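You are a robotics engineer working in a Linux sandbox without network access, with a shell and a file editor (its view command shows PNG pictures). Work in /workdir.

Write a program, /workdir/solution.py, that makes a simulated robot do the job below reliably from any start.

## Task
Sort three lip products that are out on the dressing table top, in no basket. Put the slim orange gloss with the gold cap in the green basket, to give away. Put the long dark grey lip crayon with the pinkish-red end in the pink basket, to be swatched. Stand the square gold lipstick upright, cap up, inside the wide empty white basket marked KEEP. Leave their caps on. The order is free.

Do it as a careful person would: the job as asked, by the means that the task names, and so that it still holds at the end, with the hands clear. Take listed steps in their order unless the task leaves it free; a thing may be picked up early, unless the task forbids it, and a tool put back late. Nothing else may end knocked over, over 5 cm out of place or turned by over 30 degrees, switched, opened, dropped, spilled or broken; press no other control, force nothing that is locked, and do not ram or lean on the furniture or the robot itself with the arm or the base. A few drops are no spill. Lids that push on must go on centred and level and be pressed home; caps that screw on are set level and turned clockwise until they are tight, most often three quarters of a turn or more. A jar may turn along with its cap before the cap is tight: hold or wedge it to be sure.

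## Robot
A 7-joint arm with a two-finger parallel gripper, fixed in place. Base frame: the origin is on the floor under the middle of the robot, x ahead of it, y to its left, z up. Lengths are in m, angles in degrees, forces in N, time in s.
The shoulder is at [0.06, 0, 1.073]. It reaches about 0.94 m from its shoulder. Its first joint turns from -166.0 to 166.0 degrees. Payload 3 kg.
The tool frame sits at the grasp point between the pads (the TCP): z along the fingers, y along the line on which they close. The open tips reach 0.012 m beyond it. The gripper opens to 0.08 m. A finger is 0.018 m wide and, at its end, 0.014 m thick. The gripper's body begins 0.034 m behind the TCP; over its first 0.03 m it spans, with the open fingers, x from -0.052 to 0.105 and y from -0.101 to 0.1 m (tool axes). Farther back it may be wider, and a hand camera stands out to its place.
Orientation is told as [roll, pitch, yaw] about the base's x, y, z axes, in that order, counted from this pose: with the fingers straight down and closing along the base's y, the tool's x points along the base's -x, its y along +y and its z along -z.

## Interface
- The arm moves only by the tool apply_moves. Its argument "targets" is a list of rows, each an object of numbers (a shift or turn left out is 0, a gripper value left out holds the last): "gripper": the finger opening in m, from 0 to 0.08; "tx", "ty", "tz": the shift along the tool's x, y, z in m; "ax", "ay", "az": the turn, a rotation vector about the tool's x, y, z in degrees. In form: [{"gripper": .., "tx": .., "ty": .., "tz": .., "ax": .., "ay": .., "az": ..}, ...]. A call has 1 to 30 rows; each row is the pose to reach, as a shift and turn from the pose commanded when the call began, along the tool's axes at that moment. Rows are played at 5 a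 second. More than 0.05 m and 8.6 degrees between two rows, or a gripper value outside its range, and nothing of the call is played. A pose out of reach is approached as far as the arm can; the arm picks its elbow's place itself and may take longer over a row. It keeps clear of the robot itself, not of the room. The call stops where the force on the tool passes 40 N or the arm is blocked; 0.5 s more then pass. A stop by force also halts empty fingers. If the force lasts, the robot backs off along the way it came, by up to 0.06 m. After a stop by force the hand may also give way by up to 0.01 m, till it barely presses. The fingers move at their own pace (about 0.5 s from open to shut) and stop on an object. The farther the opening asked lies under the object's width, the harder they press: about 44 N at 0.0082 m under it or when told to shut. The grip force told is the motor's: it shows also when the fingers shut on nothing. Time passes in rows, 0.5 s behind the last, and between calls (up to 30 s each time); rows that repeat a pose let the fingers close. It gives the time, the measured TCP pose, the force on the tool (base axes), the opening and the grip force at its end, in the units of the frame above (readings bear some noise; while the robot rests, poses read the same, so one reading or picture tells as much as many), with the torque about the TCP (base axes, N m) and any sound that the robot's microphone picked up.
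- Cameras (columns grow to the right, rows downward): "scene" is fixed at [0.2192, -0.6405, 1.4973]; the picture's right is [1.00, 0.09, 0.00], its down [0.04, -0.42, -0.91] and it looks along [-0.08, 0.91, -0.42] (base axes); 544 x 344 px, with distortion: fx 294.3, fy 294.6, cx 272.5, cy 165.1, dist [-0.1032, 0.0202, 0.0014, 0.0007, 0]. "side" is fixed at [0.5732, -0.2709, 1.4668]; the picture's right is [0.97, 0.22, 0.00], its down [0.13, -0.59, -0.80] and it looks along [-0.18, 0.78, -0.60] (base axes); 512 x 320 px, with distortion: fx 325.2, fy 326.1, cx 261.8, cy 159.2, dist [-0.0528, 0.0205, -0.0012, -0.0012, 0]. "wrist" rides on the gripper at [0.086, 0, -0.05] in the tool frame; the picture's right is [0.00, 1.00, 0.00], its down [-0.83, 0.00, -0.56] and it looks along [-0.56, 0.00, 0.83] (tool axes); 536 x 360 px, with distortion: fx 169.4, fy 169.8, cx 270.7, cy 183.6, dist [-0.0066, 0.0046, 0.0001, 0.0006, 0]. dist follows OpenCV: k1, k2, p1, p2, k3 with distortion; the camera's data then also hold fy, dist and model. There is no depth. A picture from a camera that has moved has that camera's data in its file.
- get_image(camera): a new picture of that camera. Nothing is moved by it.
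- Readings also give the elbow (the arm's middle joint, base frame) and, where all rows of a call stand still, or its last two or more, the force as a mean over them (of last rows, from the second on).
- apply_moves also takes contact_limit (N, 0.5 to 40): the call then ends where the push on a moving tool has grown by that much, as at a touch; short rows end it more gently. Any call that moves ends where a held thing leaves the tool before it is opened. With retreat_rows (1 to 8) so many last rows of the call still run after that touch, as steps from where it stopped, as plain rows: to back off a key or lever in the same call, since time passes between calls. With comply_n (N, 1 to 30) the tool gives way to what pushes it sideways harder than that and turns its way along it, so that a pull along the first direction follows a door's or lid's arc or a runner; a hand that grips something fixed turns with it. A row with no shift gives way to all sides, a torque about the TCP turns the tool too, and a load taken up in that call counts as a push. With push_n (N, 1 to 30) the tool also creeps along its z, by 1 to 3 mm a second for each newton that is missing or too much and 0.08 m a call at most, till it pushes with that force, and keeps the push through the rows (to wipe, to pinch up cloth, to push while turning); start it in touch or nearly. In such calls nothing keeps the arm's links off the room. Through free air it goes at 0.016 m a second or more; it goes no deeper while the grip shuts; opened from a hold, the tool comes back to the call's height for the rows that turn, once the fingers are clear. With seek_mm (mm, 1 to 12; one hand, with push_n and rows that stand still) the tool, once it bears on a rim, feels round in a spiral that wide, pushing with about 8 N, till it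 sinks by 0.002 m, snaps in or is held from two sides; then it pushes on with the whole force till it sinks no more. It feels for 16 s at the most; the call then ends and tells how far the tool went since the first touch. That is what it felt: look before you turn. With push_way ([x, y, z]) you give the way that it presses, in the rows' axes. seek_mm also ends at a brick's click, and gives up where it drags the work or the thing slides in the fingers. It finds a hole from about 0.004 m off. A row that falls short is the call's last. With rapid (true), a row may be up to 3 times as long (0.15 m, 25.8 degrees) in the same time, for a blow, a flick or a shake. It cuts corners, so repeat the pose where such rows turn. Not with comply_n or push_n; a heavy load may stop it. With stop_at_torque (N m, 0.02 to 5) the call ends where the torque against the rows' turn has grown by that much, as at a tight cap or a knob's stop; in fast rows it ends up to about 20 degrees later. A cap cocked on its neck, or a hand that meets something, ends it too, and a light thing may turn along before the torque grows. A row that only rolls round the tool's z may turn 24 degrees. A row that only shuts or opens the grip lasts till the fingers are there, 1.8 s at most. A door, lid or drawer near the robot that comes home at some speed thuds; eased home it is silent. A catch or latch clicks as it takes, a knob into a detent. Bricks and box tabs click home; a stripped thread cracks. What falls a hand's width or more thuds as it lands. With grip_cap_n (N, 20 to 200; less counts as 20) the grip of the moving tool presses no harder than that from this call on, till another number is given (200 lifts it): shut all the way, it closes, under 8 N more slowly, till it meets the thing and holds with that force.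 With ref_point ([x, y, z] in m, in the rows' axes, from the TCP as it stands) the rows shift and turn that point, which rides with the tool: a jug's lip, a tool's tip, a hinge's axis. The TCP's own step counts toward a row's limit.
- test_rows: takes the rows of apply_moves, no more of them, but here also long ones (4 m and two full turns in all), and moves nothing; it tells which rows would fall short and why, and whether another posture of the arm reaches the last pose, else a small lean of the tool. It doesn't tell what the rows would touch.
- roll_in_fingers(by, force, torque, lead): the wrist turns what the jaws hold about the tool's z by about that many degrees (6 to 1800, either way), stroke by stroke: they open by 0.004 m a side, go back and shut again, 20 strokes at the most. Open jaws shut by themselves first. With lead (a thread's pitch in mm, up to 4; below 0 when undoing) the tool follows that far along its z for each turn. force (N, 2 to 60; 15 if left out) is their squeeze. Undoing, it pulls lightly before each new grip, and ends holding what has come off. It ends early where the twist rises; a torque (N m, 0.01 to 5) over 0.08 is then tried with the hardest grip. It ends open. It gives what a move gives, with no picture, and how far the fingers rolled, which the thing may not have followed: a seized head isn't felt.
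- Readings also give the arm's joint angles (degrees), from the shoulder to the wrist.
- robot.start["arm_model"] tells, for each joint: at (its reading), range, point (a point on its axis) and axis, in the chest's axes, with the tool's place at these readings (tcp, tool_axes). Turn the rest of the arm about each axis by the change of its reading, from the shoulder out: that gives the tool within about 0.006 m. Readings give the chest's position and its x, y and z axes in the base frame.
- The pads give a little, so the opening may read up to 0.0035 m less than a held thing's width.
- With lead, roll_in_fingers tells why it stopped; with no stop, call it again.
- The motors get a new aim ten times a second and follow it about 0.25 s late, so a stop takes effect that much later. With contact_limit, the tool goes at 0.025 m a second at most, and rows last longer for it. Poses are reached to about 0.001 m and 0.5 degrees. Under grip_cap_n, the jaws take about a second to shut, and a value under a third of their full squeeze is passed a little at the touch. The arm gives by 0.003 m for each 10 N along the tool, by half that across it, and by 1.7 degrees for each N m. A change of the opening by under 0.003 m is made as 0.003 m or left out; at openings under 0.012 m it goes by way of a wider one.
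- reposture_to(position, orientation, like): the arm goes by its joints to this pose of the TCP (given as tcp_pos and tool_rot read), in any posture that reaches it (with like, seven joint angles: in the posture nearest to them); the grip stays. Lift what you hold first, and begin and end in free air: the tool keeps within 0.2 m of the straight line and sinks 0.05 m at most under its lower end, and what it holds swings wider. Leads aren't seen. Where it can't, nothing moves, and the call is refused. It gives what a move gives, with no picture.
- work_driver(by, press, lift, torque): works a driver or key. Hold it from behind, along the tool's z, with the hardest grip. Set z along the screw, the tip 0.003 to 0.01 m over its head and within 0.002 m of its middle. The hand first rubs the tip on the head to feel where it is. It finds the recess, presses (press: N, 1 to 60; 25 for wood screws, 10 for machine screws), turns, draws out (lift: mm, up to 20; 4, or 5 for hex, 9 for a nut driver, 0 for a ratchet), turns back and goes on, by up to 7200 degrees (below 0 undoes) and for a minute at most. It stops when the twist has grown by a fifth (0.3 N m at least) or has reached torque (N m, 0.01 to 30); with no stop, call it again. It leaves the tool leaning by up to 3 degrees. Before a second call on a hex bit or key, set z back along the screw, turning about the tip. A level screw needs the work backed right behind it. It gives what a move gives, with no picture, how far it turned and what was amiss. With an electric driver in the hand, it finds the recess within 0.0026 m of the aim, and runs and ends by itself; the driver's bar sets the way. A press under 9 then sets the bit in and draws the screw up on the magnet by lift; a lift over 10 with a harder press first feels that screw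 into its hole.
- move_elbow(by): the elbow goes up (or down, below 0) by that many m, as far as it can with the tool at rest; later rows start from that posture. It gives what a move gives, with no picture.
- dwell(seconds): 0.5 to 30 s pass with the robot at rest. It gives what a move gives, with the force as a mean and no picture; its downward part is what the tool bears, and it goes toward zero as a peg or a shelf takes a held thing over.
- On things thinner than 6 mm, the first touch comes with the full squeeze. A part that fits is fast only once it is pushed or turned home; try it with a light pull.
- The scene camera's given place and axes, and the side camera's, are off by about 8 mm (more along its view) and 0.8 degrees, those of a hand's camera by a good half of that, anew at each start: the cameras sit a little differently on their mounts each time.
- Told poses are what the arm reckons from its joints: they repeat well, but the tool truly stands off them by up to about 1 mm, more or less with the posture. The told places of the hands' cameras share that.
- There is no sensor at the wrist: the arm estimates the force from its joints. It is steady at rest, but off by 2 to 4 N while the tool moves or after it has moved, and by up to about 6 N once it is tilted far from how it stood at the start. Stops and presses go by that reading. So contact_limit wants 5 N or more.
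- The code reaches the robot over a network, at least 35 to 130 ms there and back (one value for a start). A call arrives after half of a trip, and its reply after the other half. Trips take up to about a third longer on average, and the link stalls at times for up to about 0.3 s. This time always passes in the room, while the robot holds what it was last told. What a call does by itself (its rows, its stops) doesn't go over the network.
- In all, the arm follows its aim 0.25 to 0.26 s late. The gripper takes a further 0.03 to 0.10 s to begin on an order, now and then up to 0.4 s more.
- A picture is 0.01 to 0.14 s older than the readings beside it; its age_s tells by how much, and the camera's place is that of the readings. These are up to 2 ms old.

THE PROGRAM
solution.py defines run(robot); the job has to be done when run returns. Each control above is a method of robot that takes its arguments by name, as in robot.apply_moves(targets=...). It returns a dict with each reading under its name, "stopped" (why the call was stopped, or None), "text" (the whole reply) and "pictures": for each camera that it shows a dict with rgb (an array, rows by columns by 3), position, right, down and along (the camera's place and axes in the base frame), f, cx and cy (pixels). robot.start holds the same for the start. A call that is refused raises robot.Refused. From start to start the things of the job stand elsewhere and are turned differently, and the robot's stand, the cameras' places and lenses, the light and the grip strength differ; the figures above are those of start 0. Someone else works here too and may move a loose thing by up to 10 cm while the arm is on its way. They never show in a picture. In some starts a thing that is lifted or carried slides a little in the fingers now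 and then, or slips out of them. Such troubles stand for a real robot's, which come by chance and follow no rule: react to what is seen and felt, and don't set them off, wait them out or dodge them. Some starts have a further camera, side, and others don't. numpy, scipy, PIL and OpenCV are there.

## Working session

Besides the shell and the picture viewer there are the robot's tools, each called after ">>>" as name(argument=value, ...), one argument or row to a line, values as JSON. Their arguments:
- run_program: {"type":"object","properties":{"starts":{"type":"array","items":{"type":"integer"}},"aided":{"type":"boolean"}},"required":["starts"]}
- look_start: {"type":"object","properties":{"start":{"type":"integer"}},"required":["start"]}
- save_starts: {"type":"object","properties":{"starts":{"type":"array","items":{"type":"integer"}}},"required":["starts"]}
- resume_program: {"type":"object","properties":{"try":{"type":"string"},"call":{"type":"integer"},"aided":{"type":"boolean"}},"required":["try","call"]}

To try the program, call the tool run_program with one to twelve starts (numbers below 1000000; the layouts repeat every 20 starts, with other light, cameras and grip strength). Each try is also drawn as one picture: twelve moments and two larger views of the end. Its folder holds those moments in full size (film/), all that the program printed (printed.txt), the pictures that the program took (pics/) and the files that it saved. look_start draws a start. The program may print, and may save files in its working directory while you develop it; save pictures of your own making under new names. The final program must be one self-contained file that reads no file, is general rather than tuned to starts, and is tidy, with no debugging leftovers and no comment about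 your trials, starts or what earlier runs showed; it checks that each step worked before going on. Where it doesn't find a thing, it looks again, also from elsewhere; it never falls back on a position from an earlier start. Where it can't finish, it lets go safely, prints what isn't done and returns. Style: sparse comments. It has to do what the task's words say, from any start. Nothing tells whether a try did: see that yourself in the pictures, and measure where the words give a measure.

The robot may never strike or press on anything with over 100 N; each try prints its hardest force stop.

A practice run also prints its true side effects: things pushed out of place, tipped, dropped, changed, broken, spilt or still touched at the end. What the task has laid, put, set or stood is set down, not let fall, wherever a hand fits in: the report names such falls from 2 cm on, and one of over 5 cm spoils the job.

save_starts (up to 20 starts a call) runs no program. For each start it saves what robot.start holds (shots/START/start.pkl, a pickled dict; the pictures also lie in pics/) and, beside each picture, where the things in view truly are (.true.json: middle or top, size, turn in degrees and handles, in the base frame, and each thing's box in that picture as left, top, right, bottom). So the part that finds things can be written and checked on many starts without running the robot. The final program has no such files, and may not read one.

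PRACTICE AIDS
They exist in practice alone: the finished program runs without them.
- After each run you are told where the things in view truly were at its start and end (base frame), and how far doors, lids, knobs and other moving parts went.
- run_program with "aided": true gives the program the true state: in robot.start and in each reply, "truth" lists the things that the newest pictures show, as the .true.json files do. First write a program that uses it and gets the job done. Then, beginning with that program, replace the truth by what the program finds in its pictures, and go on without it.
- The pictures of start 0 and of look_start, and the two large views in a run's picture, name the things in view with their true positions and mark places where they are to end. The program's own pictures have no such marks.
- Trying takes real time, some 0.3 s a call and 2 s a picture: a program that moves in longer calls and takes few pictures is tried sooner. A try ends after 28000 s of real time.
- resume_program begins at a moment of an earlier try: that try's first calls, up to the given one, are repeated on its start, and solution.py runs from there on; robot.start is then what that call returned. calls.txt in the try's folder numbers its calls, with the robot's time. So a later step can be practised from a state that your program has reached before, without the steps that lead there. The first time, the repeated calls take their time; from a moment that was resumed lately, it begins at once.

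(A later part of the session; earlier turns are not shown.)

View /workdir/pics/show.png

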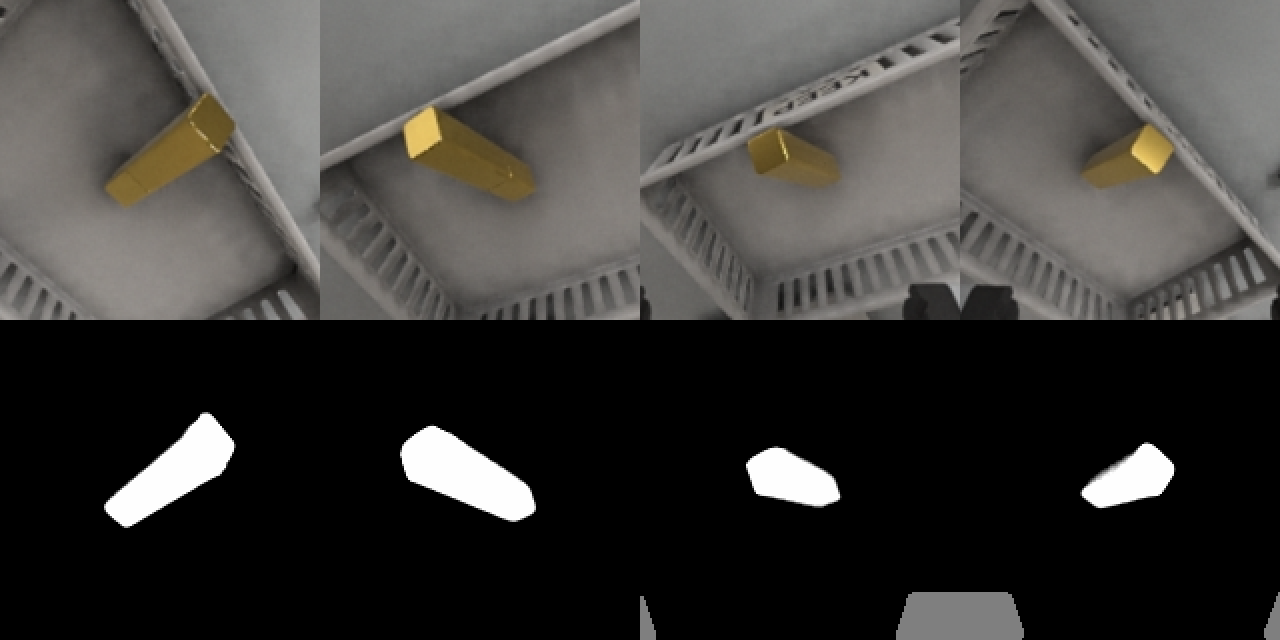

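```bash
cd /workdir; wc -l dev/p*.py; cat dev/p1_head.py dev/p2_see.py
```

```text
  128 dev/p1_head.py
  344 dev/p2_see.py
  168 dev/p3_plan.py
  339 dev/p4_act.py
   22 dev/plotlay.py
 1001 total
"""Sorts three lip products into their baskets, guided by the wrist camera."""
from contextlib import suppress
from dataclasses import dataclass
from functools import partial
from itertools import product

import cv2
import numpy as np
from scipy import ndimage
from scipy.optimize import least_squares, minimize
from scipy.spatial import ConvexHull
from scipy.spatial.transform import Rotation

UP = np.array([0.0, 0.0, 1.0])
TOOL_DOWN = np.diag([-1.0, 1.0, -1.0])
USUAL_TABLE_HEIGHT = 0.75
RIM_HEIGHT, RIM_RADIUS, FLOOR = 0.053, 0.003, 0.002
RIM_HALF_SIZE = {"green": (0.1245, 0.0385), "pink": (0.1245, 0.0385), "white": (0.125, 0.085)}
TIP, PALM = 0.0125, -0.0338
SHOULDER, WRIST_REACH = np.array([0.06, 0.0, 1.073]), 0.716
GENTLE_FALL, MAX_FALL = 0.019, 0.04
TRAVEL_HEIGHT, GRIP_FORCE, TRIES = 0.11, 30, 9


@dataclass(frozen=True)
class Product:
    """A product's x axis points to its cap; its colour changes at `split`, and `clear` of its base has none."""
    name: str
    basket: str
    length: float
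    radius: float
    split: float
    colours: tuple
    upright: bool = False
    clear: float = 0.0


LIPSTICK = Product("square gold lipstick", "white", 0.086, 0.010, -0.012, ("gold", "gold"), True)
CRAYON = Product("dark grey lip crayon", "pink", 0.122, 0.007, -0.035, ("red", "dark"))
GLOSS = Product("orange gloss", "green", 0.0985, 0.0075, 0.02, ("orange", "tan"), clear=0.005)
PRODUCTS = (LIPSTICK, CRAYON, GLOSS)


def turn(axis, degrees):
    angles = np.asarray(degrees, float)[..., None] * np.eye(3)["xyz".index(axis)]
    return Rotation.from_rotvec(angles, degrees=True).as_matrix()


def pose(position, rotation=np.eye(3)):
    position, rotation = np.asarray(position, float), np.asarray(rotation, float)
    out = np.zeros(np.broadcast_shapes(position.shape[:-1], rotation.shape[:-2]) + (4, 4))
    out[..., :3, :3], out[..., :3, 3], out[..., 3, 3] = rotation, position, 1
    return out


def shifted(poses, shift):
    return pose(poses[..., :3, 3] + shift, poses[..., :3, :3])


def apply(poses, points):
    return points @ np.swapaxes(poses[..., :3, :3], -1, -2) + poses[..., None, :3, 3]


def heading(vector):
    return np.degrees(np.arctan2(vector[..., 1], vector[..., 0]))


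def gap(a, b):
    """How far two poses are apart, in metres and degrees."""
    angle = Rotation.from_matrix(a[:3, :3].T @ b[:3, :3]).magnitude()
    return np.linalg.norm(a[:3, 3] - b[:3, 3]), np.degrees(angle)


def corners(*sections):
    """Corners of a convex solid given by rectangles (x0, x1, y0, y1, z)."""
    return np.array([(x, y, s[4]) for s in sections for x in s[:2] for y in s[2:4]])


def hand_parts(opening):
    """Convex parts of the hand in the tool frame: two fingers, palm, plug, camera and wrist."""
    y = opening / 2
    finger = corners((-0.009, 0.009, y, y + 0.014, TIP), (-0.0105, 0.0105, y, y + 0.0263, -0.024),
                     (-0.0105, 0.0105, y, y + 0.0263, PALM))
    palm = corners((-0.0175, 0.0175, -0.097, 0.097, PALM), (-0.022, 0.022, -0.104, 0.104, -0.045),
                   (-0.032, 0.032, -0.104, 0.104, -0.095), (-0.032, 0.032, -0.104, 0.104, -0.126))
    plug = corners((-0.053, -0.02, -0.018, 0.018, -0.045), (-0.053, -0.02, -0.018, 0.018, -0.085))
    camera = corners((0.08, 0.106, -0.017, 0.017, -0.044), (0.03, 0.118, -0.017, 0.017, -0.09))
    wrist = corners((-0.05, 0.05, -0.05, 0.05, -0.126), (-0.11, 0.11, -0.06, 0.06, -0.16),
                    (-0.143, 0.143, -0.06, 0.06, -0.195), (-0.143, 0.143, -0.06, 0.06, -0.25))
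    return [finger, finger * [1, -1, 1], palm, plug, camera, wrist]


def outline(item, start=None, end=None, grow=0.0):
    """Corners of a product, or of a stretch of it, in its own frame."""
    angles = np.radians(np.arange(15, 360, 30))
    ring = np.c_[np.cos(angles), np.sin(angles)]
    flat = 0.75 * item.radius * item.upright
    ring = flat * np.sign(ring) + (item.radius + grow - flat) * ring / ring.max()
    ends = (-item.length / 2 - grow if start is None else start, item.length / 2 + grow if end is None else end)
    return np.c_[np.repeat(ends, len(ring)), np.tile(ring, (2, 1))]


def resting(item, level, tilt):
    """Pose of a product at the origin, on a surface at `level`, with its cap's end raised by `tilt`."""
    axes = turn("y", -tilt)
    return pose([0, 0, level + np.abs(axes[2]) @ [item.length / 2, 0, item.radius]], axes)


def stands(place):
    return place[2, 0] > 0.97


def rim_points(colour, spacing, inset=0.0):
    """Points along a basket's rim, in the basket's frame, with their outward normals."""
    half = RIM_HALF_SIZE[colour]
    points, normals = [], []
    for axis, sign in product((0, 1), (-1, 1)):
        span = half[1 - axis] - inset
        for along in np.linspace(-span, span, int(2 * span / spacing) + 2):
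            normal = sign * np.eye(3)[axis]
            points.append(normal * half[axis] + along * np.eye(3)[1 - axis] + RIM_HEIGHT * UP)
            normals.append(normal)
    return np.array(points), np.array(normals)


def inside(colour, basket, points, margin=0.0):
    local = apply(np.linalg.inv(basket), np.atleast_2d(points))
    return (np.abs(local[..., :2]) < np.array(RIM_HALF_SIZE[colour]) - margin).all(-1)


# ---------------------------------------------------------------- seeing

COLOUR_TESTS = {
    "red": lambda light, r, b: (r - 0.38, b + 0.15),
    "dark": lambda light, r, b: (0.3 * (-0.85 - light), 0.2 - r, b + 0.16),
    "orange": lambda light, r, b: (r - 0.25, -0.11 - b, b + 0.55),
    "tan": lambda light, r, b: (0.29 - r, 1.5 * (-0.12 - b), b + 0.46, 0.3 * (light + 1.1)),
    "gold": lambda light, r, b: (-0.21 - b, 0.42 - r, -0.9 * b - r - 0.06),
    "green": lambda light, r, b: (3 * (-(r + b) / 2 - 0.028), b + 0.2, 0.03 - r),
    "pink": lambda light, r, b: (2 * (r - 0.075), 0.35 - r, 2 * (b + 0.07), 0.3 * (light + 0.8)),
    "pale": lambda light, r, b: (0.3 * (light + 0.85), 0.27 - r, b + 0.16),
    "bare": lambda light, r, b: (0.3 * (light + 0.45), 2 * (0.07 - abs(r)), 2 * (0.07 - abs(b))),
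}


def sample(image, pixels, outside=0.0):
    """Bilinear values of a one-channel image at (x, y) pixels."""
    return ndimage.map_coordinates(image, [pixels[..., 1], pixels[..., 0]], order=1, cval=outside)


class View:
    """One wrist picture, with the tool's pose and the finger opening at which it was taken."""

    def __init__(self, picture, tool, opening):
        self.tool, self.opening = tool, opening
        self.log = np.log(cv2.GaussianBlur(picture["rgb"].astype("f4"), (0, 0), 0.6) + 4)
        self.focal = np.array([picture["f"], picture.get("fy", picture["f"])])
        self.centre = np.array([picture["cx"], picture["cy"]]) - 0.5
        self.dist = np.array(picture.get("dist", np.zeros(5)), float)
        axes = Rotation.from_matrix(np.c_[picture["right"], picture["down"], picture["along"]])
        self.camera = self.told = pose(picture["position"], axes.as_matrix())
        self.maps = {}

    def correct(self, mount):
        self.camera = self.told @ pose(mount[:3], Rotation.from_rotvec(mount[3:]).as_matrix())

    def develop(self, mount, cast):
        """Masks the hand and expresses the colours relative to the table top."""
        self.correct(mount)
        self.seen = np.ones(self.log.shape[:2], "f4")
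        for part in hand_parts(self.opening)[:3]:
            self.hide(apply(self.tool, part[part[:, 2] > -0.05]), 2)
        light = self.log.mean(2)
        self.colour = (light - np.percentile(light[self.seen > 0], 75),
                       self.log[..., 0] - self.log[..., 1] - cast[0], self.log[..., 2] - self.log[..., 1] - cast[1])
        return self

    def hide(self, points, border):
        hull = cv2.convexHull(self.project(points).round().astype("i4"))
        cv2.fillConvexPoly(self.seen, hull, 0)
        cv2.polylines(self.seen, [hull], True, 0, 2 * border)
        self.maps.clear()

    def project(self, points):
        local = (points - self.camera[:3, 3]) @ self.camera[:3, :3]
        flat = np.clip(local[..., :2] / np.maximum(local[..., 2:], 1e-3), -2.5, 2.5)
        k1, k2, p1, p2, k3 = self.dist
        square = (flat ** 2).sum(-1, keepdims=True)
        gain = 1 + square * (k1 + square * (k2 + square * k3)) + 2 * (flat @ [p2, p1])[..., None]
        return (flat * gain + square * [p2, p1]) * self.focal + self.centre

    def point_at(self, pixel, height):
        """Where the ray through a pixel meets a level plane."""
        flat = cv2.undistortPoints(((pixel - self.centre) / self.focal).reshape(1, 1, 2), np.eye(3), self.dist)
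        ray = self.camera[:3, :3] @ np.append(flat, 1)
        return self.camera[:3, 3] + ray * (height - self.camera[2, 3]) / min(ray[2], -1e-3)

    def shade(self, name):
        """From 1 where a pixel has that colour to -1 where it has not; 0 where the hand hides it."""
        if name == "any":
            return self.seen
        if name not in self.maps:
            margin = np.min(COLOUR_TESTS[name](*self.colour), 0)
            self.maps[name] = np.clip(margin / 0.07, -1, 1) * self.seen
        return self.maps[name]

    def integrate(self, names, points):
        """The area of a convex solid's silhouette, followed by the sums of shades over it."""
        hull = cv2.convexHull(self.project(points).astype("f4"))[:, 0].astype(float)
        (x0, y0), (x1, y1) = hull.T, np.roll(hull, 1, 0).T
        step = np.ptp(y0) / 48
        rows = y0.min() + step * (np.arange(48) + 0.5)
        share = (rows[:, None] - y0) / np.where(y1 == y0, 1e-9, y1 - y0)
        cross, hit = x0 + share * (x1 - x0), (share >= 0) & (share <= 1)
        span = np.array([np.where(hit, cross, x0.max()).min(1), np.where(hit, cross, x0.min()).max(1)])
        pixels = np.stack([np.clip(span + 0.5, 0, self.seen.shape[1]), np.tile(rows, (2, 1))], -1)
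        sums = [np.diff(span, axis=0).sum()]
        for name in names:
            if ("sum", name) not in self.maps:
                self.maps["sum", name] = np.pad(np.cumsum(self.shade(name), 1), ((0, 0), (1, 0)))
            sums.append(np.diff(sample(self.maps["sum", name], pixels), axis=0).sum())
        return np.array(sums) * step


def calibrate(views):
    """The camera's offset on its mount, from the dark finger pads, and the table's colour cast."""
    light = [view.log.mean(2) for view in views]
    steady = np.exp(np.max([image - np.percentile(image, 75) for image in light], 0))
    steady = cv2.GaussianBlur(steady, (0, 0), 0.7)
    y = views[0].opening / 2 + 0.0047
    pads = np.array([[0.0, -y, 0.003], [0.0, y, 0.003]])
    found = []
    for x, y in views[0].project(apply(views[0].tool, pads)).astype(int):
        window = np.zeros(steady.shape, bool)
        window[max(y - 50, 0):y + 50, max(x - 50, 0):x + 50] = True
        dark, bright = np.percentile(steady[window], [3, 60])
        blobs = ndimage.label(ndimage.binary_opening(window & (steady < 0.62 * dark + 0.38 * bright), iterations=3))[0]
        blob = blobs == 1 + np.argmax(np.bincount(blobs.ravel(), minlength=2)[1:])
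        found.append(ndimage.center_of_mass(ndimage.binary_fill_holes(blob))[::-1])
    spread = np.array([0.004, 0.004, 0.009, 0.007, 0.007, 0.007])

    def misfit(mount):
        for view in views:
            view.correct(mount)
        error = np.mean([view.project(apply(view.tool, pads)) for view in views], 0) - found
        return np.append(error / 0.5, mount / spread)

    mount = least_squares(misfit, np.zeros(6), x_scale=spread).x
    tints = []
    for view, image in zip(views, light):
        table = (image > np.percentile(image, 60)) & (view.develop(mount, (0, 0)).seen > 0)
        tints.append(np.c_[view.colour[1][table], view.colour[2][table]])
    return mount, np.median(np.vstack(tints), 0)


def climb(score, start, steps, tolerance=0.02):
    """Local maximum of a score, as (value, parameters)."""
    start, steps = np.asarray(start, float), np.asarray(steps, float)
    simplex = np.vstack([np.zeros(len(steps)), np.eye(len(steps))])
    best = minimize(lambda x: -score(start + x * steps), simplex[0], method="Nelder-Mead",
                    options={"initial_simplex": simplex, "xatol": tolerance, "fatol": np.inf, "maxfev": 400})
    return -best.fun, start + best.x * steps


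def evidence(item, place, views, grow=0.0):
    """Per view, in pixels: the product's silhouette, its unhidden part, and the votes for its colours."""
    end = item.length / 2 + grow
    base, cap = (apply(place, outline(item, *stretch, grow - item.clear / 4))
                 for stretch in ((item.clear - end, item.split), (item.split, end)))
    sums = []
    for view in views:
        cap_nearer = place[:3, 0] @ (view.camera[:3, 3] - place[:3, 3]) > item.split
        near, far = item.colours[::-1] if cap_nearer else item.colours
        sums.append(view.integrate(("any", far), np.vstack([base, cap])))
        if near != far:
            _, gained, lost = view.integrate((near, far), cap if cap_nearer else base)
            sums[-1][2] += gained - lost
    return np.array(sums).T


def likeness(item, place, views):
    """How well the pictures show the product's colours where it would be: -1 to 1."""
    area, seen, votes = evidence(item, place, views)
    weights = (seen > 0.25 * area) / np.maximum(area, 1)
    return votes @ weights / max(seen @ weights, 0.6)


def fit_product(item, placed, start, steps, views, spread=np.inf):
    """Best parameters of the pose `placed(parameters)`; `spread` ties them to the start.

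    Blur makes a coloured patch look thinner than its thing, so the thickness is fitted along.
    """
    start = np.asarray(start, float)
    area, seen, _ = evidence(item, placed(start), views)
    trust = np.sqrt(np.abs(seen))
    weights = trust / np.maximum(area, 1) / max(trust.sum(), 1)

    def score(t):
        votes = evidence(item, placed(t[:-1]), views, t[-1])[2]
        return votes @ weights - np.sum(((t[:-1] - start) / spread) ** 2) - (t[-1] / 0.01) ** 2

    best = np.append(start, 0)
    for scale in (1, 0.4):
        best = climb(score, best, scale * np.append(steps, 0.0005), 0.05)[1]
    return best[:-1]


def openness(item, place, views):
    """How much of the product's surroundings is pale, like the table or an empty basket: -1 to 1."""
    rings = sum(view.integrate(("any", "pale"), apply(place, outline(item, grow=0.02)))
                - view.integrate(("any", "pale"), apply(place, outline(item, grow=0.004))) for view in views)
    return rings[2] / max(rings[1], 1.0)


def seam(item, place, view):
    """How clearly a thin line crosses a square product where its cap would begin."""
    toward = apply(np.linalg.inv(place), view.camera[None, :3, 3])[0]
    face = 1 + np.argmax(np.abs(toward[1:]))
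    points = np.full((7, 25, 3), np.sign(toward[face]) * item.radius)
    points[..., 0], points[..., 3 - face] = np.meshgrid(item.split + np.linspace(-0.006, 0.006, 25), np.linspace(-0.005, 0.005, 7))
    profile = sample(view.colour[0], view.project(apply(place, points))).mean(0)
    return np.abs(profile[4:-4] - (profile[:-8] + profile[8:]) / 2).max()


def search(item, views, stances, near, within, loose=False):
    """The product's best match and pose, from stances that may shift and turn, and if `loose` also rise and tilt."""
    def placed(stance, t):
        x, y, yaw, rise, tilt = (*t, 0, 0)[:5]
        return pose([x, y, rise], turn("z", yaw)) @ stance @ pose([0, 0, 0], turn("y", tilt))

    patch = np.array([[0 if item.upright else (item.split - item.length / 2) / 2, 0, 0]])
    seeds = []
    for view in views:
        count, _, stats, centres = cv2.connectedComponentsWithStats((view.shade(item.colours[0]) > 0).astype("u1"))
        for blob, stance in product(np.argsort(-stats[1:count, 4])[:12] + 1, stances):
            anchor = apply(stance, patch)[0]
            point = view.point_at(centres[blob], anchor[2])
            if stats[blob, 4] >= 8 and np.hypot(*(point - near)[:2]) < within:
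                tries = [(*(point - turn("z", yaw) @ anchor)[:2], yaw) for yaw in range(0, 90 if stands(stance) else 360, 12)]
                start = max(tries, key=lambda t: likeness(item, placed(stance, t), [view]))
                place = placed(stance, start)
                seeds.append((likeness(item, place, views) + openness(item, place, [view]), stance, start))
    results = [(0, None)]
    for _, stance, start in sorted(seeds, key=lambda seed: -seed[0])[:4]:
        steps = (0.003, 0.003, 25 if stands(stance) else 5) + (0.003, 8) * loose
        place = placed(stance, fit_product(item, partial(placed, stance), start + (0, 0) * loose, steps, views))
        match, room = likeness(item, place, views), openness(item, place, views)
        TRACE.append((item.name, round(match, 2), round(room, 2), loose, np.round(place[:3, 3], 3), np.round(place[:3, 0], 2)))
        if min(match, room) > 0.1 and match + room > 0.8:
            results.append((match + 0.3 * room, place))
    score, place = max(results, key=lambda result: result[0])
    if score and item.upright and not stands(place):
        ways = place, place @ pose([0, 0, 0], turn("z", 180))
        TRACE.append(("seam", [[round(float(seam(item, way, view)), 3) for view in views] for way in ways]))
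        place = max(ways, key=lambda way: sum(seam(item, way, view) for view in views))
    return score, place


def find_product(item, views, level, near=SHOULDER, within=1.0):
    """The product's pose, or None; where it fits poorly on the table, it may lean on a rim or lie across one."""
    score, place = search(item, views, [resting(item, level, tilt) for tilt in (0, 90)[:1 + item.upright]], near, within)
    if score < 0.7:
        stances = [resting(item, level, 40), resting(item, level, -40), resting(item, level + RIM_HEIGHT, 0)]
        other_score, other = search(item, views, stances, near, within, loose=True)
        if other_score > score + 0.15:
            return other
    return place


def squared(held):
    """A product's pose in the tool frame once the pads have centred it and turned it square to them."""
    return pose(held[:3, 3] * [1, 0, 1], turn("y", np.degrees(np.arctan2(-held[2, 0], held[0, 0]))))


def fit_held(item, held, view):
    """The held product's pose in the tool frame, changed only if the picture shows that it has slid or swung."""
    def placed(t):
        return shifted(view.tool @ pose([t[2], 0, 0], turn("y", t[1])) @ held, -t[0] * UP)

    def votes(t):
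        return evidence(item, placed(t), [view])[2, 0]

    start = max(product(np.arange(0, 0.036, 0.005) if item.upright else [0], range(-90, 91, 10), [0]), key=votes)
    best = fit_product(item, placed, start, (0.003, 5, 0.002), [view], np.array([0.05, 200, 0.02]))
    before, after = (likeness(item, placed(t), [view]) for t in (np.zeros(3), best))
    TRACE.append(("held", round(before, 2), round(after, 2), np.round(best, 4)))
    clearly = after > max(before + 0.3, 0.5) and (item.upright or abs(best[1]) > 25)
    return np.linalg.inv(view.tool) @ placed(best) if clearly else held


def rim_likeness(colour, basket, views):
    """Per rim point and view: how well it shows a bright tube with a darker inside, and if it is seen."""
    points, normals = rim_points(colour, 0.006, 0.012)
    points, normals = apply(basket, points), normals @ basket[:3, :3].T
    scores, seen = [], []
    for view in views:
        sight = points - view.camera[:3, 3]
        across = np.cross(np.cross(UP, normals), sight)
        across /= np.linalg.norm(across, axis=1, keepdims=True) * np.sign((across * normals).sum(1, keepdims=True) + 1e-9)
        blur = np.maximum(0.0015, 0.9 * np.linalg.norm(sight, axis=1) / view.focal[0])[:, None]
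        offsets = (-RIM_RADIUS - blur, np.minimum(blur - RIM_RADIUS, 0), np.maximum(RIM_RADIUS - blur, 0), RIM_RADIUS + blur)
        pixels = view.project(np.array([points + offset * across for offset in offsets]))
        light, r, b = (sample(channel, pixels) for channel in view.colour)
        tint = {"green": -(r + b) / 2, "pink": r / 2, "white": 0 * r}[colour]
        inner = np.tanh((light[1] - light[0]) / 0.15)
        outer = np.tanh((np.abs(light[2] - light[3]) + 4 * (tint[2] - tint[3])) / 0.25)
        seen.append(sample(view.seen, pixels).min(0))
        scores.append((inner + outer) / 2 * seen[-1])
    return np.array(scores), np.array(seen)


def fit_basket(colour, basket, views, step, free_height=False):
    """Refines a basket's pose; returns it with its likeness."""
    def moved(t):
        return basket @ pose([t[0], t[1], t[3] if free_height else 0], turn("z", t[2]))

    def score(t):
        scores, seen = rim_likeness(colour, moved(t), views)
        return scores.sum() / max(seen.sum(), 30) - 20 * t[0] ** 2

    steps = np.array([step, step, 500 * step, step][:3 + free_height])
    match, best = climb(score, 0 * steps, steps)
    match, best = climb(score, best, steps / 3)
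    return moved(best), match


def tinted(colour, basket, views):
    """How much of a basket's floor and rim has that basket's colour: -1 to 1."""
    points = rim_points(colour, 0.02)[0]
    points = apply(basket, np.vstack([points, points * [0.85, 0.5, 0.05]]))
    shade = "bare" if colour == "white" else colour
    pixels = [view.project(points) for view in views]
    return (sum(sample(view.shade(shade), at).sum() for view, at in zip(views, pixels))
            / max(sum(sample(view.seen, at).sum() for view, at in zip(views, pixels)), 10))


def find_basket(colour, views, level, near=None, free_height=False):
    """The basket's pose, from its rim's outline in a top-down projection of the pictures, or None."""
    cell = 0.003
    middle, reach = (np.array([0.35, 0.5]), 0.75) if near is None else (near[:2], 0.3)
    ticks = np.arange(-round(reach / cell), round(reach / cell) + 1) * cell
    plane = np.dstack([*(np.meshgrid(ticks, ticks) + middle[:, None, None]), np.full((len(ticks),) * 2, level + RIM_HEIGHT)])
    layers, weight = 0, 0
    for view in views:
        pixels = view.project(plane).astype("f4")
        light, seen, tint = (cv2.remap(image, pixels, None, cv2.INTER_LINEAR)
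                             for image in (view.colour[0], view.seen, view.shade("bare" if colour == "white" else colour)))
        seen = cv2.erode(seen, np.ones((5, 5)))
        light = cv2.GaussianBlur(light, (0, 0), 0.7)
        ridges = []
        for angle in np.radians(np.arange(0, 180, 15)):
            ahead, behind = (ndimage.shift(light, sign * np.array([np.cos(angle), -np.sin(angle)]), order=1) for sign in (2, -2))
            ridges.append(np.tanh((light - np.minimum(ahead, behind)) / 0.12) * (light > np.maximum(ahead, behind) - 0.1))
        ridges = np.array(ridges) - np.roll(ridges, 6, 0) * 0.7
        layers, weight = layers + np.array([*ridges, tint]) * seen, weight + seen
    layers = [cv2.GaussianBlur(layer, (0, 0), 0.8) for layer in (layers / np.maximum(weight, 1)).astype("f4")]
    long, wide = (round(half / cell) for half in RIM_HALF_SIZE[colour])
    seeds, size = [], len(ticks)
    for yaw in range(0, 180, 3):
        warp = cv2.getRotationMatrix2D((size // 2, size // 2), yaw, 1)
        sides, ends, tint = (cv2.warpAffine(layers[k], warp, (size, size)) for k in (round(yaw / 15) % 12, round(yaw / 15 + 6) % 12, 12))
        sides, ends = cv2.blur(sides, (2 * long - 5, 1)), cv2.blur(ends, (1, 2 * wide - 5))
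        score = (np.roll(sides, wide, 0) + np.roll(sides, -wide, 0) + np.roll(ends, long, 1) + np.roll(ends, -long, 1)) / 4
        score += np.minimum(cv2.blur(tint, (2 * long + 1, 2 * wide + 1)), 0.1 if colour == "white" else 1)
        row, column = np.unravel_index(score.argmax(), score.shape)
        offset = turn("z", yaw)[:2, :2] @ ticks[[column, row]]
        seeds.append((score.max(), pose([*(middle + offset), level], turn("z", yaw))))
    seeds.sort(key=lambda seed: -seed[0])
    basket, match = max((fit_basket(colour, seed, views, 0.003, free_height) for _, seed in seeds[:3]), key=lambda fit: fit[1])
    tint = tinted(colour, basket, views)
    TRACE.append((colour, round(float(seeds[0][0]), 2), round(match, 2), round(tint, 2)))
    return basket if match > 0.25 and tint > 0 else None
```

```bash
cd /workdir; cat dev/p3_plan.py
```

```text
# ---------------------------------------------------------------- planning

def hand(yaw, pitch=0.0, roll=0.0):
    """Tool axes: fingers down, pitched about their closing line, rolled about the level line across it."""
    return turn("z", yaw) @ turn("x", roll) @ TOOL_DOWN @ turn("y", pitch)


def way_down(tools):
    """The steepest way down that keeps the plane between the fingers in its place."""
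    way = tools[..., :3, 1] * tools[..., 2:3, 1] - UP
    return way / np.linalg.norm(way, axis=-1, keepdims=True)


def lowest(tools, points):
    return apply(tools, points)[..., 2].min(-1)


def twist(tools):
    """The hand's turn about the vertical, counted from the direction in which the arm points."""
    return (heading(tools[..., :3, 1]) - heading(tools[..., :3, 3] - SHOULDER) + 45) % 360 - 135


def strain(tools, spare=0.0):
    """A cost that grows toward the limits of the arm's reach and of its wrist, and is infinite past them."""
    fingers = tools[..., :3, 2]
    out = tools[..., :3, 3] - 0.207 * fingers - SHOULDER
    stretch = np.hypot((out * fingers).sum(-1), np.linalg.norm(np.cross(out, fingers), axis=-1) - 0.088)
    turned = np.abs(twist(tools) - 45)
    cost = (np.maximum(stretch - 0.675, 0) / 0.025) ** 2 + (turned / 130) ** 2 + 3 * np.abs(1 + fingers[..., 2]) ** 0.75
    return np.where((stretch < WRIST_REACH - spare) & (turned < 150 - 1000 * spare), cost, np.inf)


def change(tools, now):
    """A small cost that keeps a plan from being swapped for one that is barely better."""
    likeness = (tools[..., :3, :3] * now[:3, :3]).sum((-1, -2))
    return 0.3 * (likeness < 2.98) + np.minimum(np.linalg.norm(tools[..., :2, 3] - now[:2, 3], axis=-1) / 0.1, 0.3)


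def route(start, goal):
    """Evenly spaced poses up to the goal, turning the way that the wrist allows."""
    swing = heading(goal[:3, 3] - SHOULDER) - heading(start[:3, 3] - SHOULDER) + twist(goal) - twist(start)
    lean = Rotation.from_matrix(start[:3, :3].T @ turn("z", -swing) @ goal[:3, :3]).as_rotvec()
    count = 1 + int(max(gap(start, goal)[0] / 0.03, (abs(swing) + np.degrees(np.linalg.norm(lean))) / 7))
    shares = np.arange(1, count + 1)[:, None] / count
    axes = turn("z", swing * shares[:, 0]) @ start[:3, :3] @ Rotation.from_rotvec(shares * lean).as_matrix()
    return pose(start[:3, 3] + shares * (goal[:3, 3] - start[:3, 3]), axes)


def free_travel(tools, opening, obstacles, margin):
    """How far past each pose the hand gets on its way down before it nears a sphere (x, y, z, radius)."""
    extent = 0.14 + 0.6 * np.maximum(np.hypot(*tools[:, :2, 2].T) - 0.5, 0)
    nearby = (np.linalg.norm(obstacles[:, None, :2] - tools[:, :2, 3], axis=-1) < extent).any(1)
    local = apply(np.linalg.inv(tools), obstacles[nearby, :3]).astype("f4")
    way = np.einsum("nji,nj->ni", tools[:, :3, :3], way_down(tools))
    travel = np.full(len(tools), np.inf)
    for part in hand_parts(opening):
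        enter, leave = np.full(local.shape[:2], -np.inf), np.full(local.shape[:2], np.inf)
        for plane in np.unique(ConvexHull(part).equations.round(6), axis=0):
            rate = (way @ plane[:3])[:, None] + 1e-9
            times = (local @ plane[:3] + plane[3] - obstacles[nearby, 3] - margin) / rate
            np.maximum(enter, times, out=enter, where=rate > 0)
            np.minimum(leave, times, out=leave, where=rate < 0)
        travel = np.minimum(travel, enter.min(1, where=enter < leave, initial=np.inf))
    return travel


@dataclass
class Move:
    """A pose at which the fingers take or release a product, and their opening on the way."""
    cost: float
    tool: np.ndarray
    opening: float


def grasps(item, place, level, obstacles, now):
    """The best grasp for each way that the product can sit in the hand, cheapest first."""
    if stands(place):
        offsets, yaws = [item.length / 2 - 0.025], heading(place[:3, 2]) + np.arange(0, 360, 90)
    else:
        offsets, yaws = np.linspace(-1, 1, 5) * (item.length / 2 - 0.014), heading(place[:3, 0]) + np.array([0, 180])
    pitches = (-50, -45, -38, -28, -18, -9, 0, 9, 18, 28, 38, 45, 50)
    rolls = (0,) if item.upright else (-11, -8, -4, 0, 4, 8, 11)
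    offset, yaw, pitch, roll = np.array(list(product(offsets, yaws, pitches, rolls))).T
    anchors = pose(place[:3, 3] + offset[:, None] * place[:3, 0], hand(yaw, pitch, roll))
    ways = way_down(anchors)
    obstacles = np.vstack([obstacles, spheres(item, place, 0.001)])
    best = {}
    for play, margin, extra in ((0.022, 0.008, 0), (0.022, 0.002, 1.5), (0.009, 0.002, 3)):
        opening = 2 * item.radius + play + 0.01 * item.upright
        parts = hand_parts(opening)
        to_table = (lowest(anchors, np.vstack(parts[:2])) - level) / -ways[:, 2]
        depth = np.minimum(np.minimum(to_table, 0), free_travel(anchors, opening, obstacles, margin))
        tools = shifted(anchors, np.maximum(depth, -1)[:, None] * ways)
        bite = depth + TIP * np.cos(np.radians(pitch)) + 0.0045 * np.abs(np.sin(np.radians(pitch)))
        costs = extra + strain(tools) + change(tools, now) + np.abs(roll) / 8 + (np.maximum(0.0075 - bite, 0) / 0.0016) ** 2
        costs += 0 if stands(place) else (offset / 0.011) ** 2
        fit = (bite > (-0.003 if item.upright else 0.0015)) & (lowest(tools, np.vstack(parts[2:])) > level + 0.006) & np.isfinite(costs)
        for k in np.flatnonzero(fit):
            key = offset[k], yaw[k], pitch[k]
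            if key not in best or costs[k] < best[key].cost:
                best[key] = Move(costs[k], tools[k], opening)
    return sorted(best.values(), key=lambda move: move.cost)


def upright_pitch(held):
    return np.degrees(np.arctan2(held[0, 0], -held[2, 0]))


def fall_cost(fall):
    return np.where(fall < MAX_FALL, fall / 0.002 + np.maximum(fall - GENTLE_FALL, 0) / 0.0004, np.inf)


def release(item, held, basket, obstacles, now, limit=np.inf, spare=0.0):
    """The gentlest way to set a product, posed as `held` in the tool frame, on its basket's floor; or None."""
    floor = np.array(RIM_HALF_SIZE[item.basket]) - 0.008
    if item.upright:
        pitch, rest, opening = upright_pitch(held), item.length / 2, 0.05
        grid = product(np.linspace(-0.08, 0.08, 7), np.linspace(-0.04, 0.04, 5), range(0, 360, 15), [0], [0])
    else:
        pitch, rest, opening = upright_pitch(held) % 180 - 90, item.radius, 0.018
        spots = np.linspace(-1, 1, 7) * (floor[0] - item.length / 2 - 0.014)
        grid = product(spots, [0], (0, 180), (-42, -30, *range(-21, 22, 3), 30, 42), (-13, -11, -9, -7, -4, 0, 4, 7, 9, 11, 13))
    x, y, yaw, slope, roll = np.array(list(grid)).T
    tools = pose([0, 0, 0], hand(yaw, pitch + slope, roll))
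    middle, ways = (tools @ held)[:, :3, 3], way_down(tools)
    z = FLOOR - lowest(tools @ held, outline(item))
    y = y - item.upright * middle[:, 1] + (z - RIM_HEIGHT) * ways[:, 1] / ways[:, 2]
    tools = shifted(tools, np.c_[x - middle[:, 0], y, z])
    within = (np.abs(apply(tools @ held, outline(item))[..., :2]) < floor - 0.008).all((1, 2))
    within &= lowest(tools, np.vstack(hand_parts(opening)[2:])) > FLOOR + 0.005 + spare
    fall = z + middle[:, 2] - FLOOR - rest
    costs = strain(basket @ tools, spare) + change(basket @ tools, now) + np.abs(roll) / 5 + (x / 0.1) ** 2 + item.upright * (y / 0.07) ** 2
    usable = np.flatnonzero(within & (costs + fall_cost(fall) < limit))
    if not len(usable):
        return None
    tools = basket @ tools[usable]
    lift = np.maximum(-free_travel(tools, opening, obstacles, 0.005 + spare if item.upright else 0.0015), 0)
    costs = np.where(item.upright & (lift > 0.001), np.inf, costs[usable] + fall_cost(fall[usable] + lift) + lift / 0.006)
    k = costs.argmin()
    return Move(costs[k], shifted(tools[k], -lift[k] * way_down(tools[k])), opening) if costs[k] < limit else None


def plan(item, place, basket, level, obstacles, now):
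    """The grasp that, together with the release that it allows, costs least; or None."""
    best, limit = None, np.inf
    for grasp in grasps(item, place, level, obstacles, now):
        if grasp.cost >= limit:
            break
        move = release(item, np.linalg.inv(grasp.tool) @ place, basket, obstacles, now, limit - grasp.cost, 0.004)
        if move is not None:
            best, limit = grasp, grasp.cost + move.cost
    return best


def set_down(item, held, spot, yaw, standing):
    """The tool pose that puts a held product on a spot of the table, standing or else as low as it can lie."""
    tools = pose([0, 0, 0], hand(yaw, [upright_pitch(held)] if standing else np.arange(-45, 46)))
    heights = -np.minimum(lowest(tools @ held, outline(item)), lowest(tools, np.vstack(hand_parts(0)[2:])) - 0.008)
    middles = (tools @ held)[:, :3, 3]
    k = np.argmin(heights + middles[:, 2])
    return shifted(tools[k], spot + [-middles[k, 0], -middles[k, 1], heights[k]])


def spheres(item, place, margin):
    along = np.linspace(-1, 1, 10)[:, None] * (item.length / 2 - item.radius)
    return np.c_[place[:3, 3] + along * place[:3, 0], np.full(10, item.radius + margin)]
```

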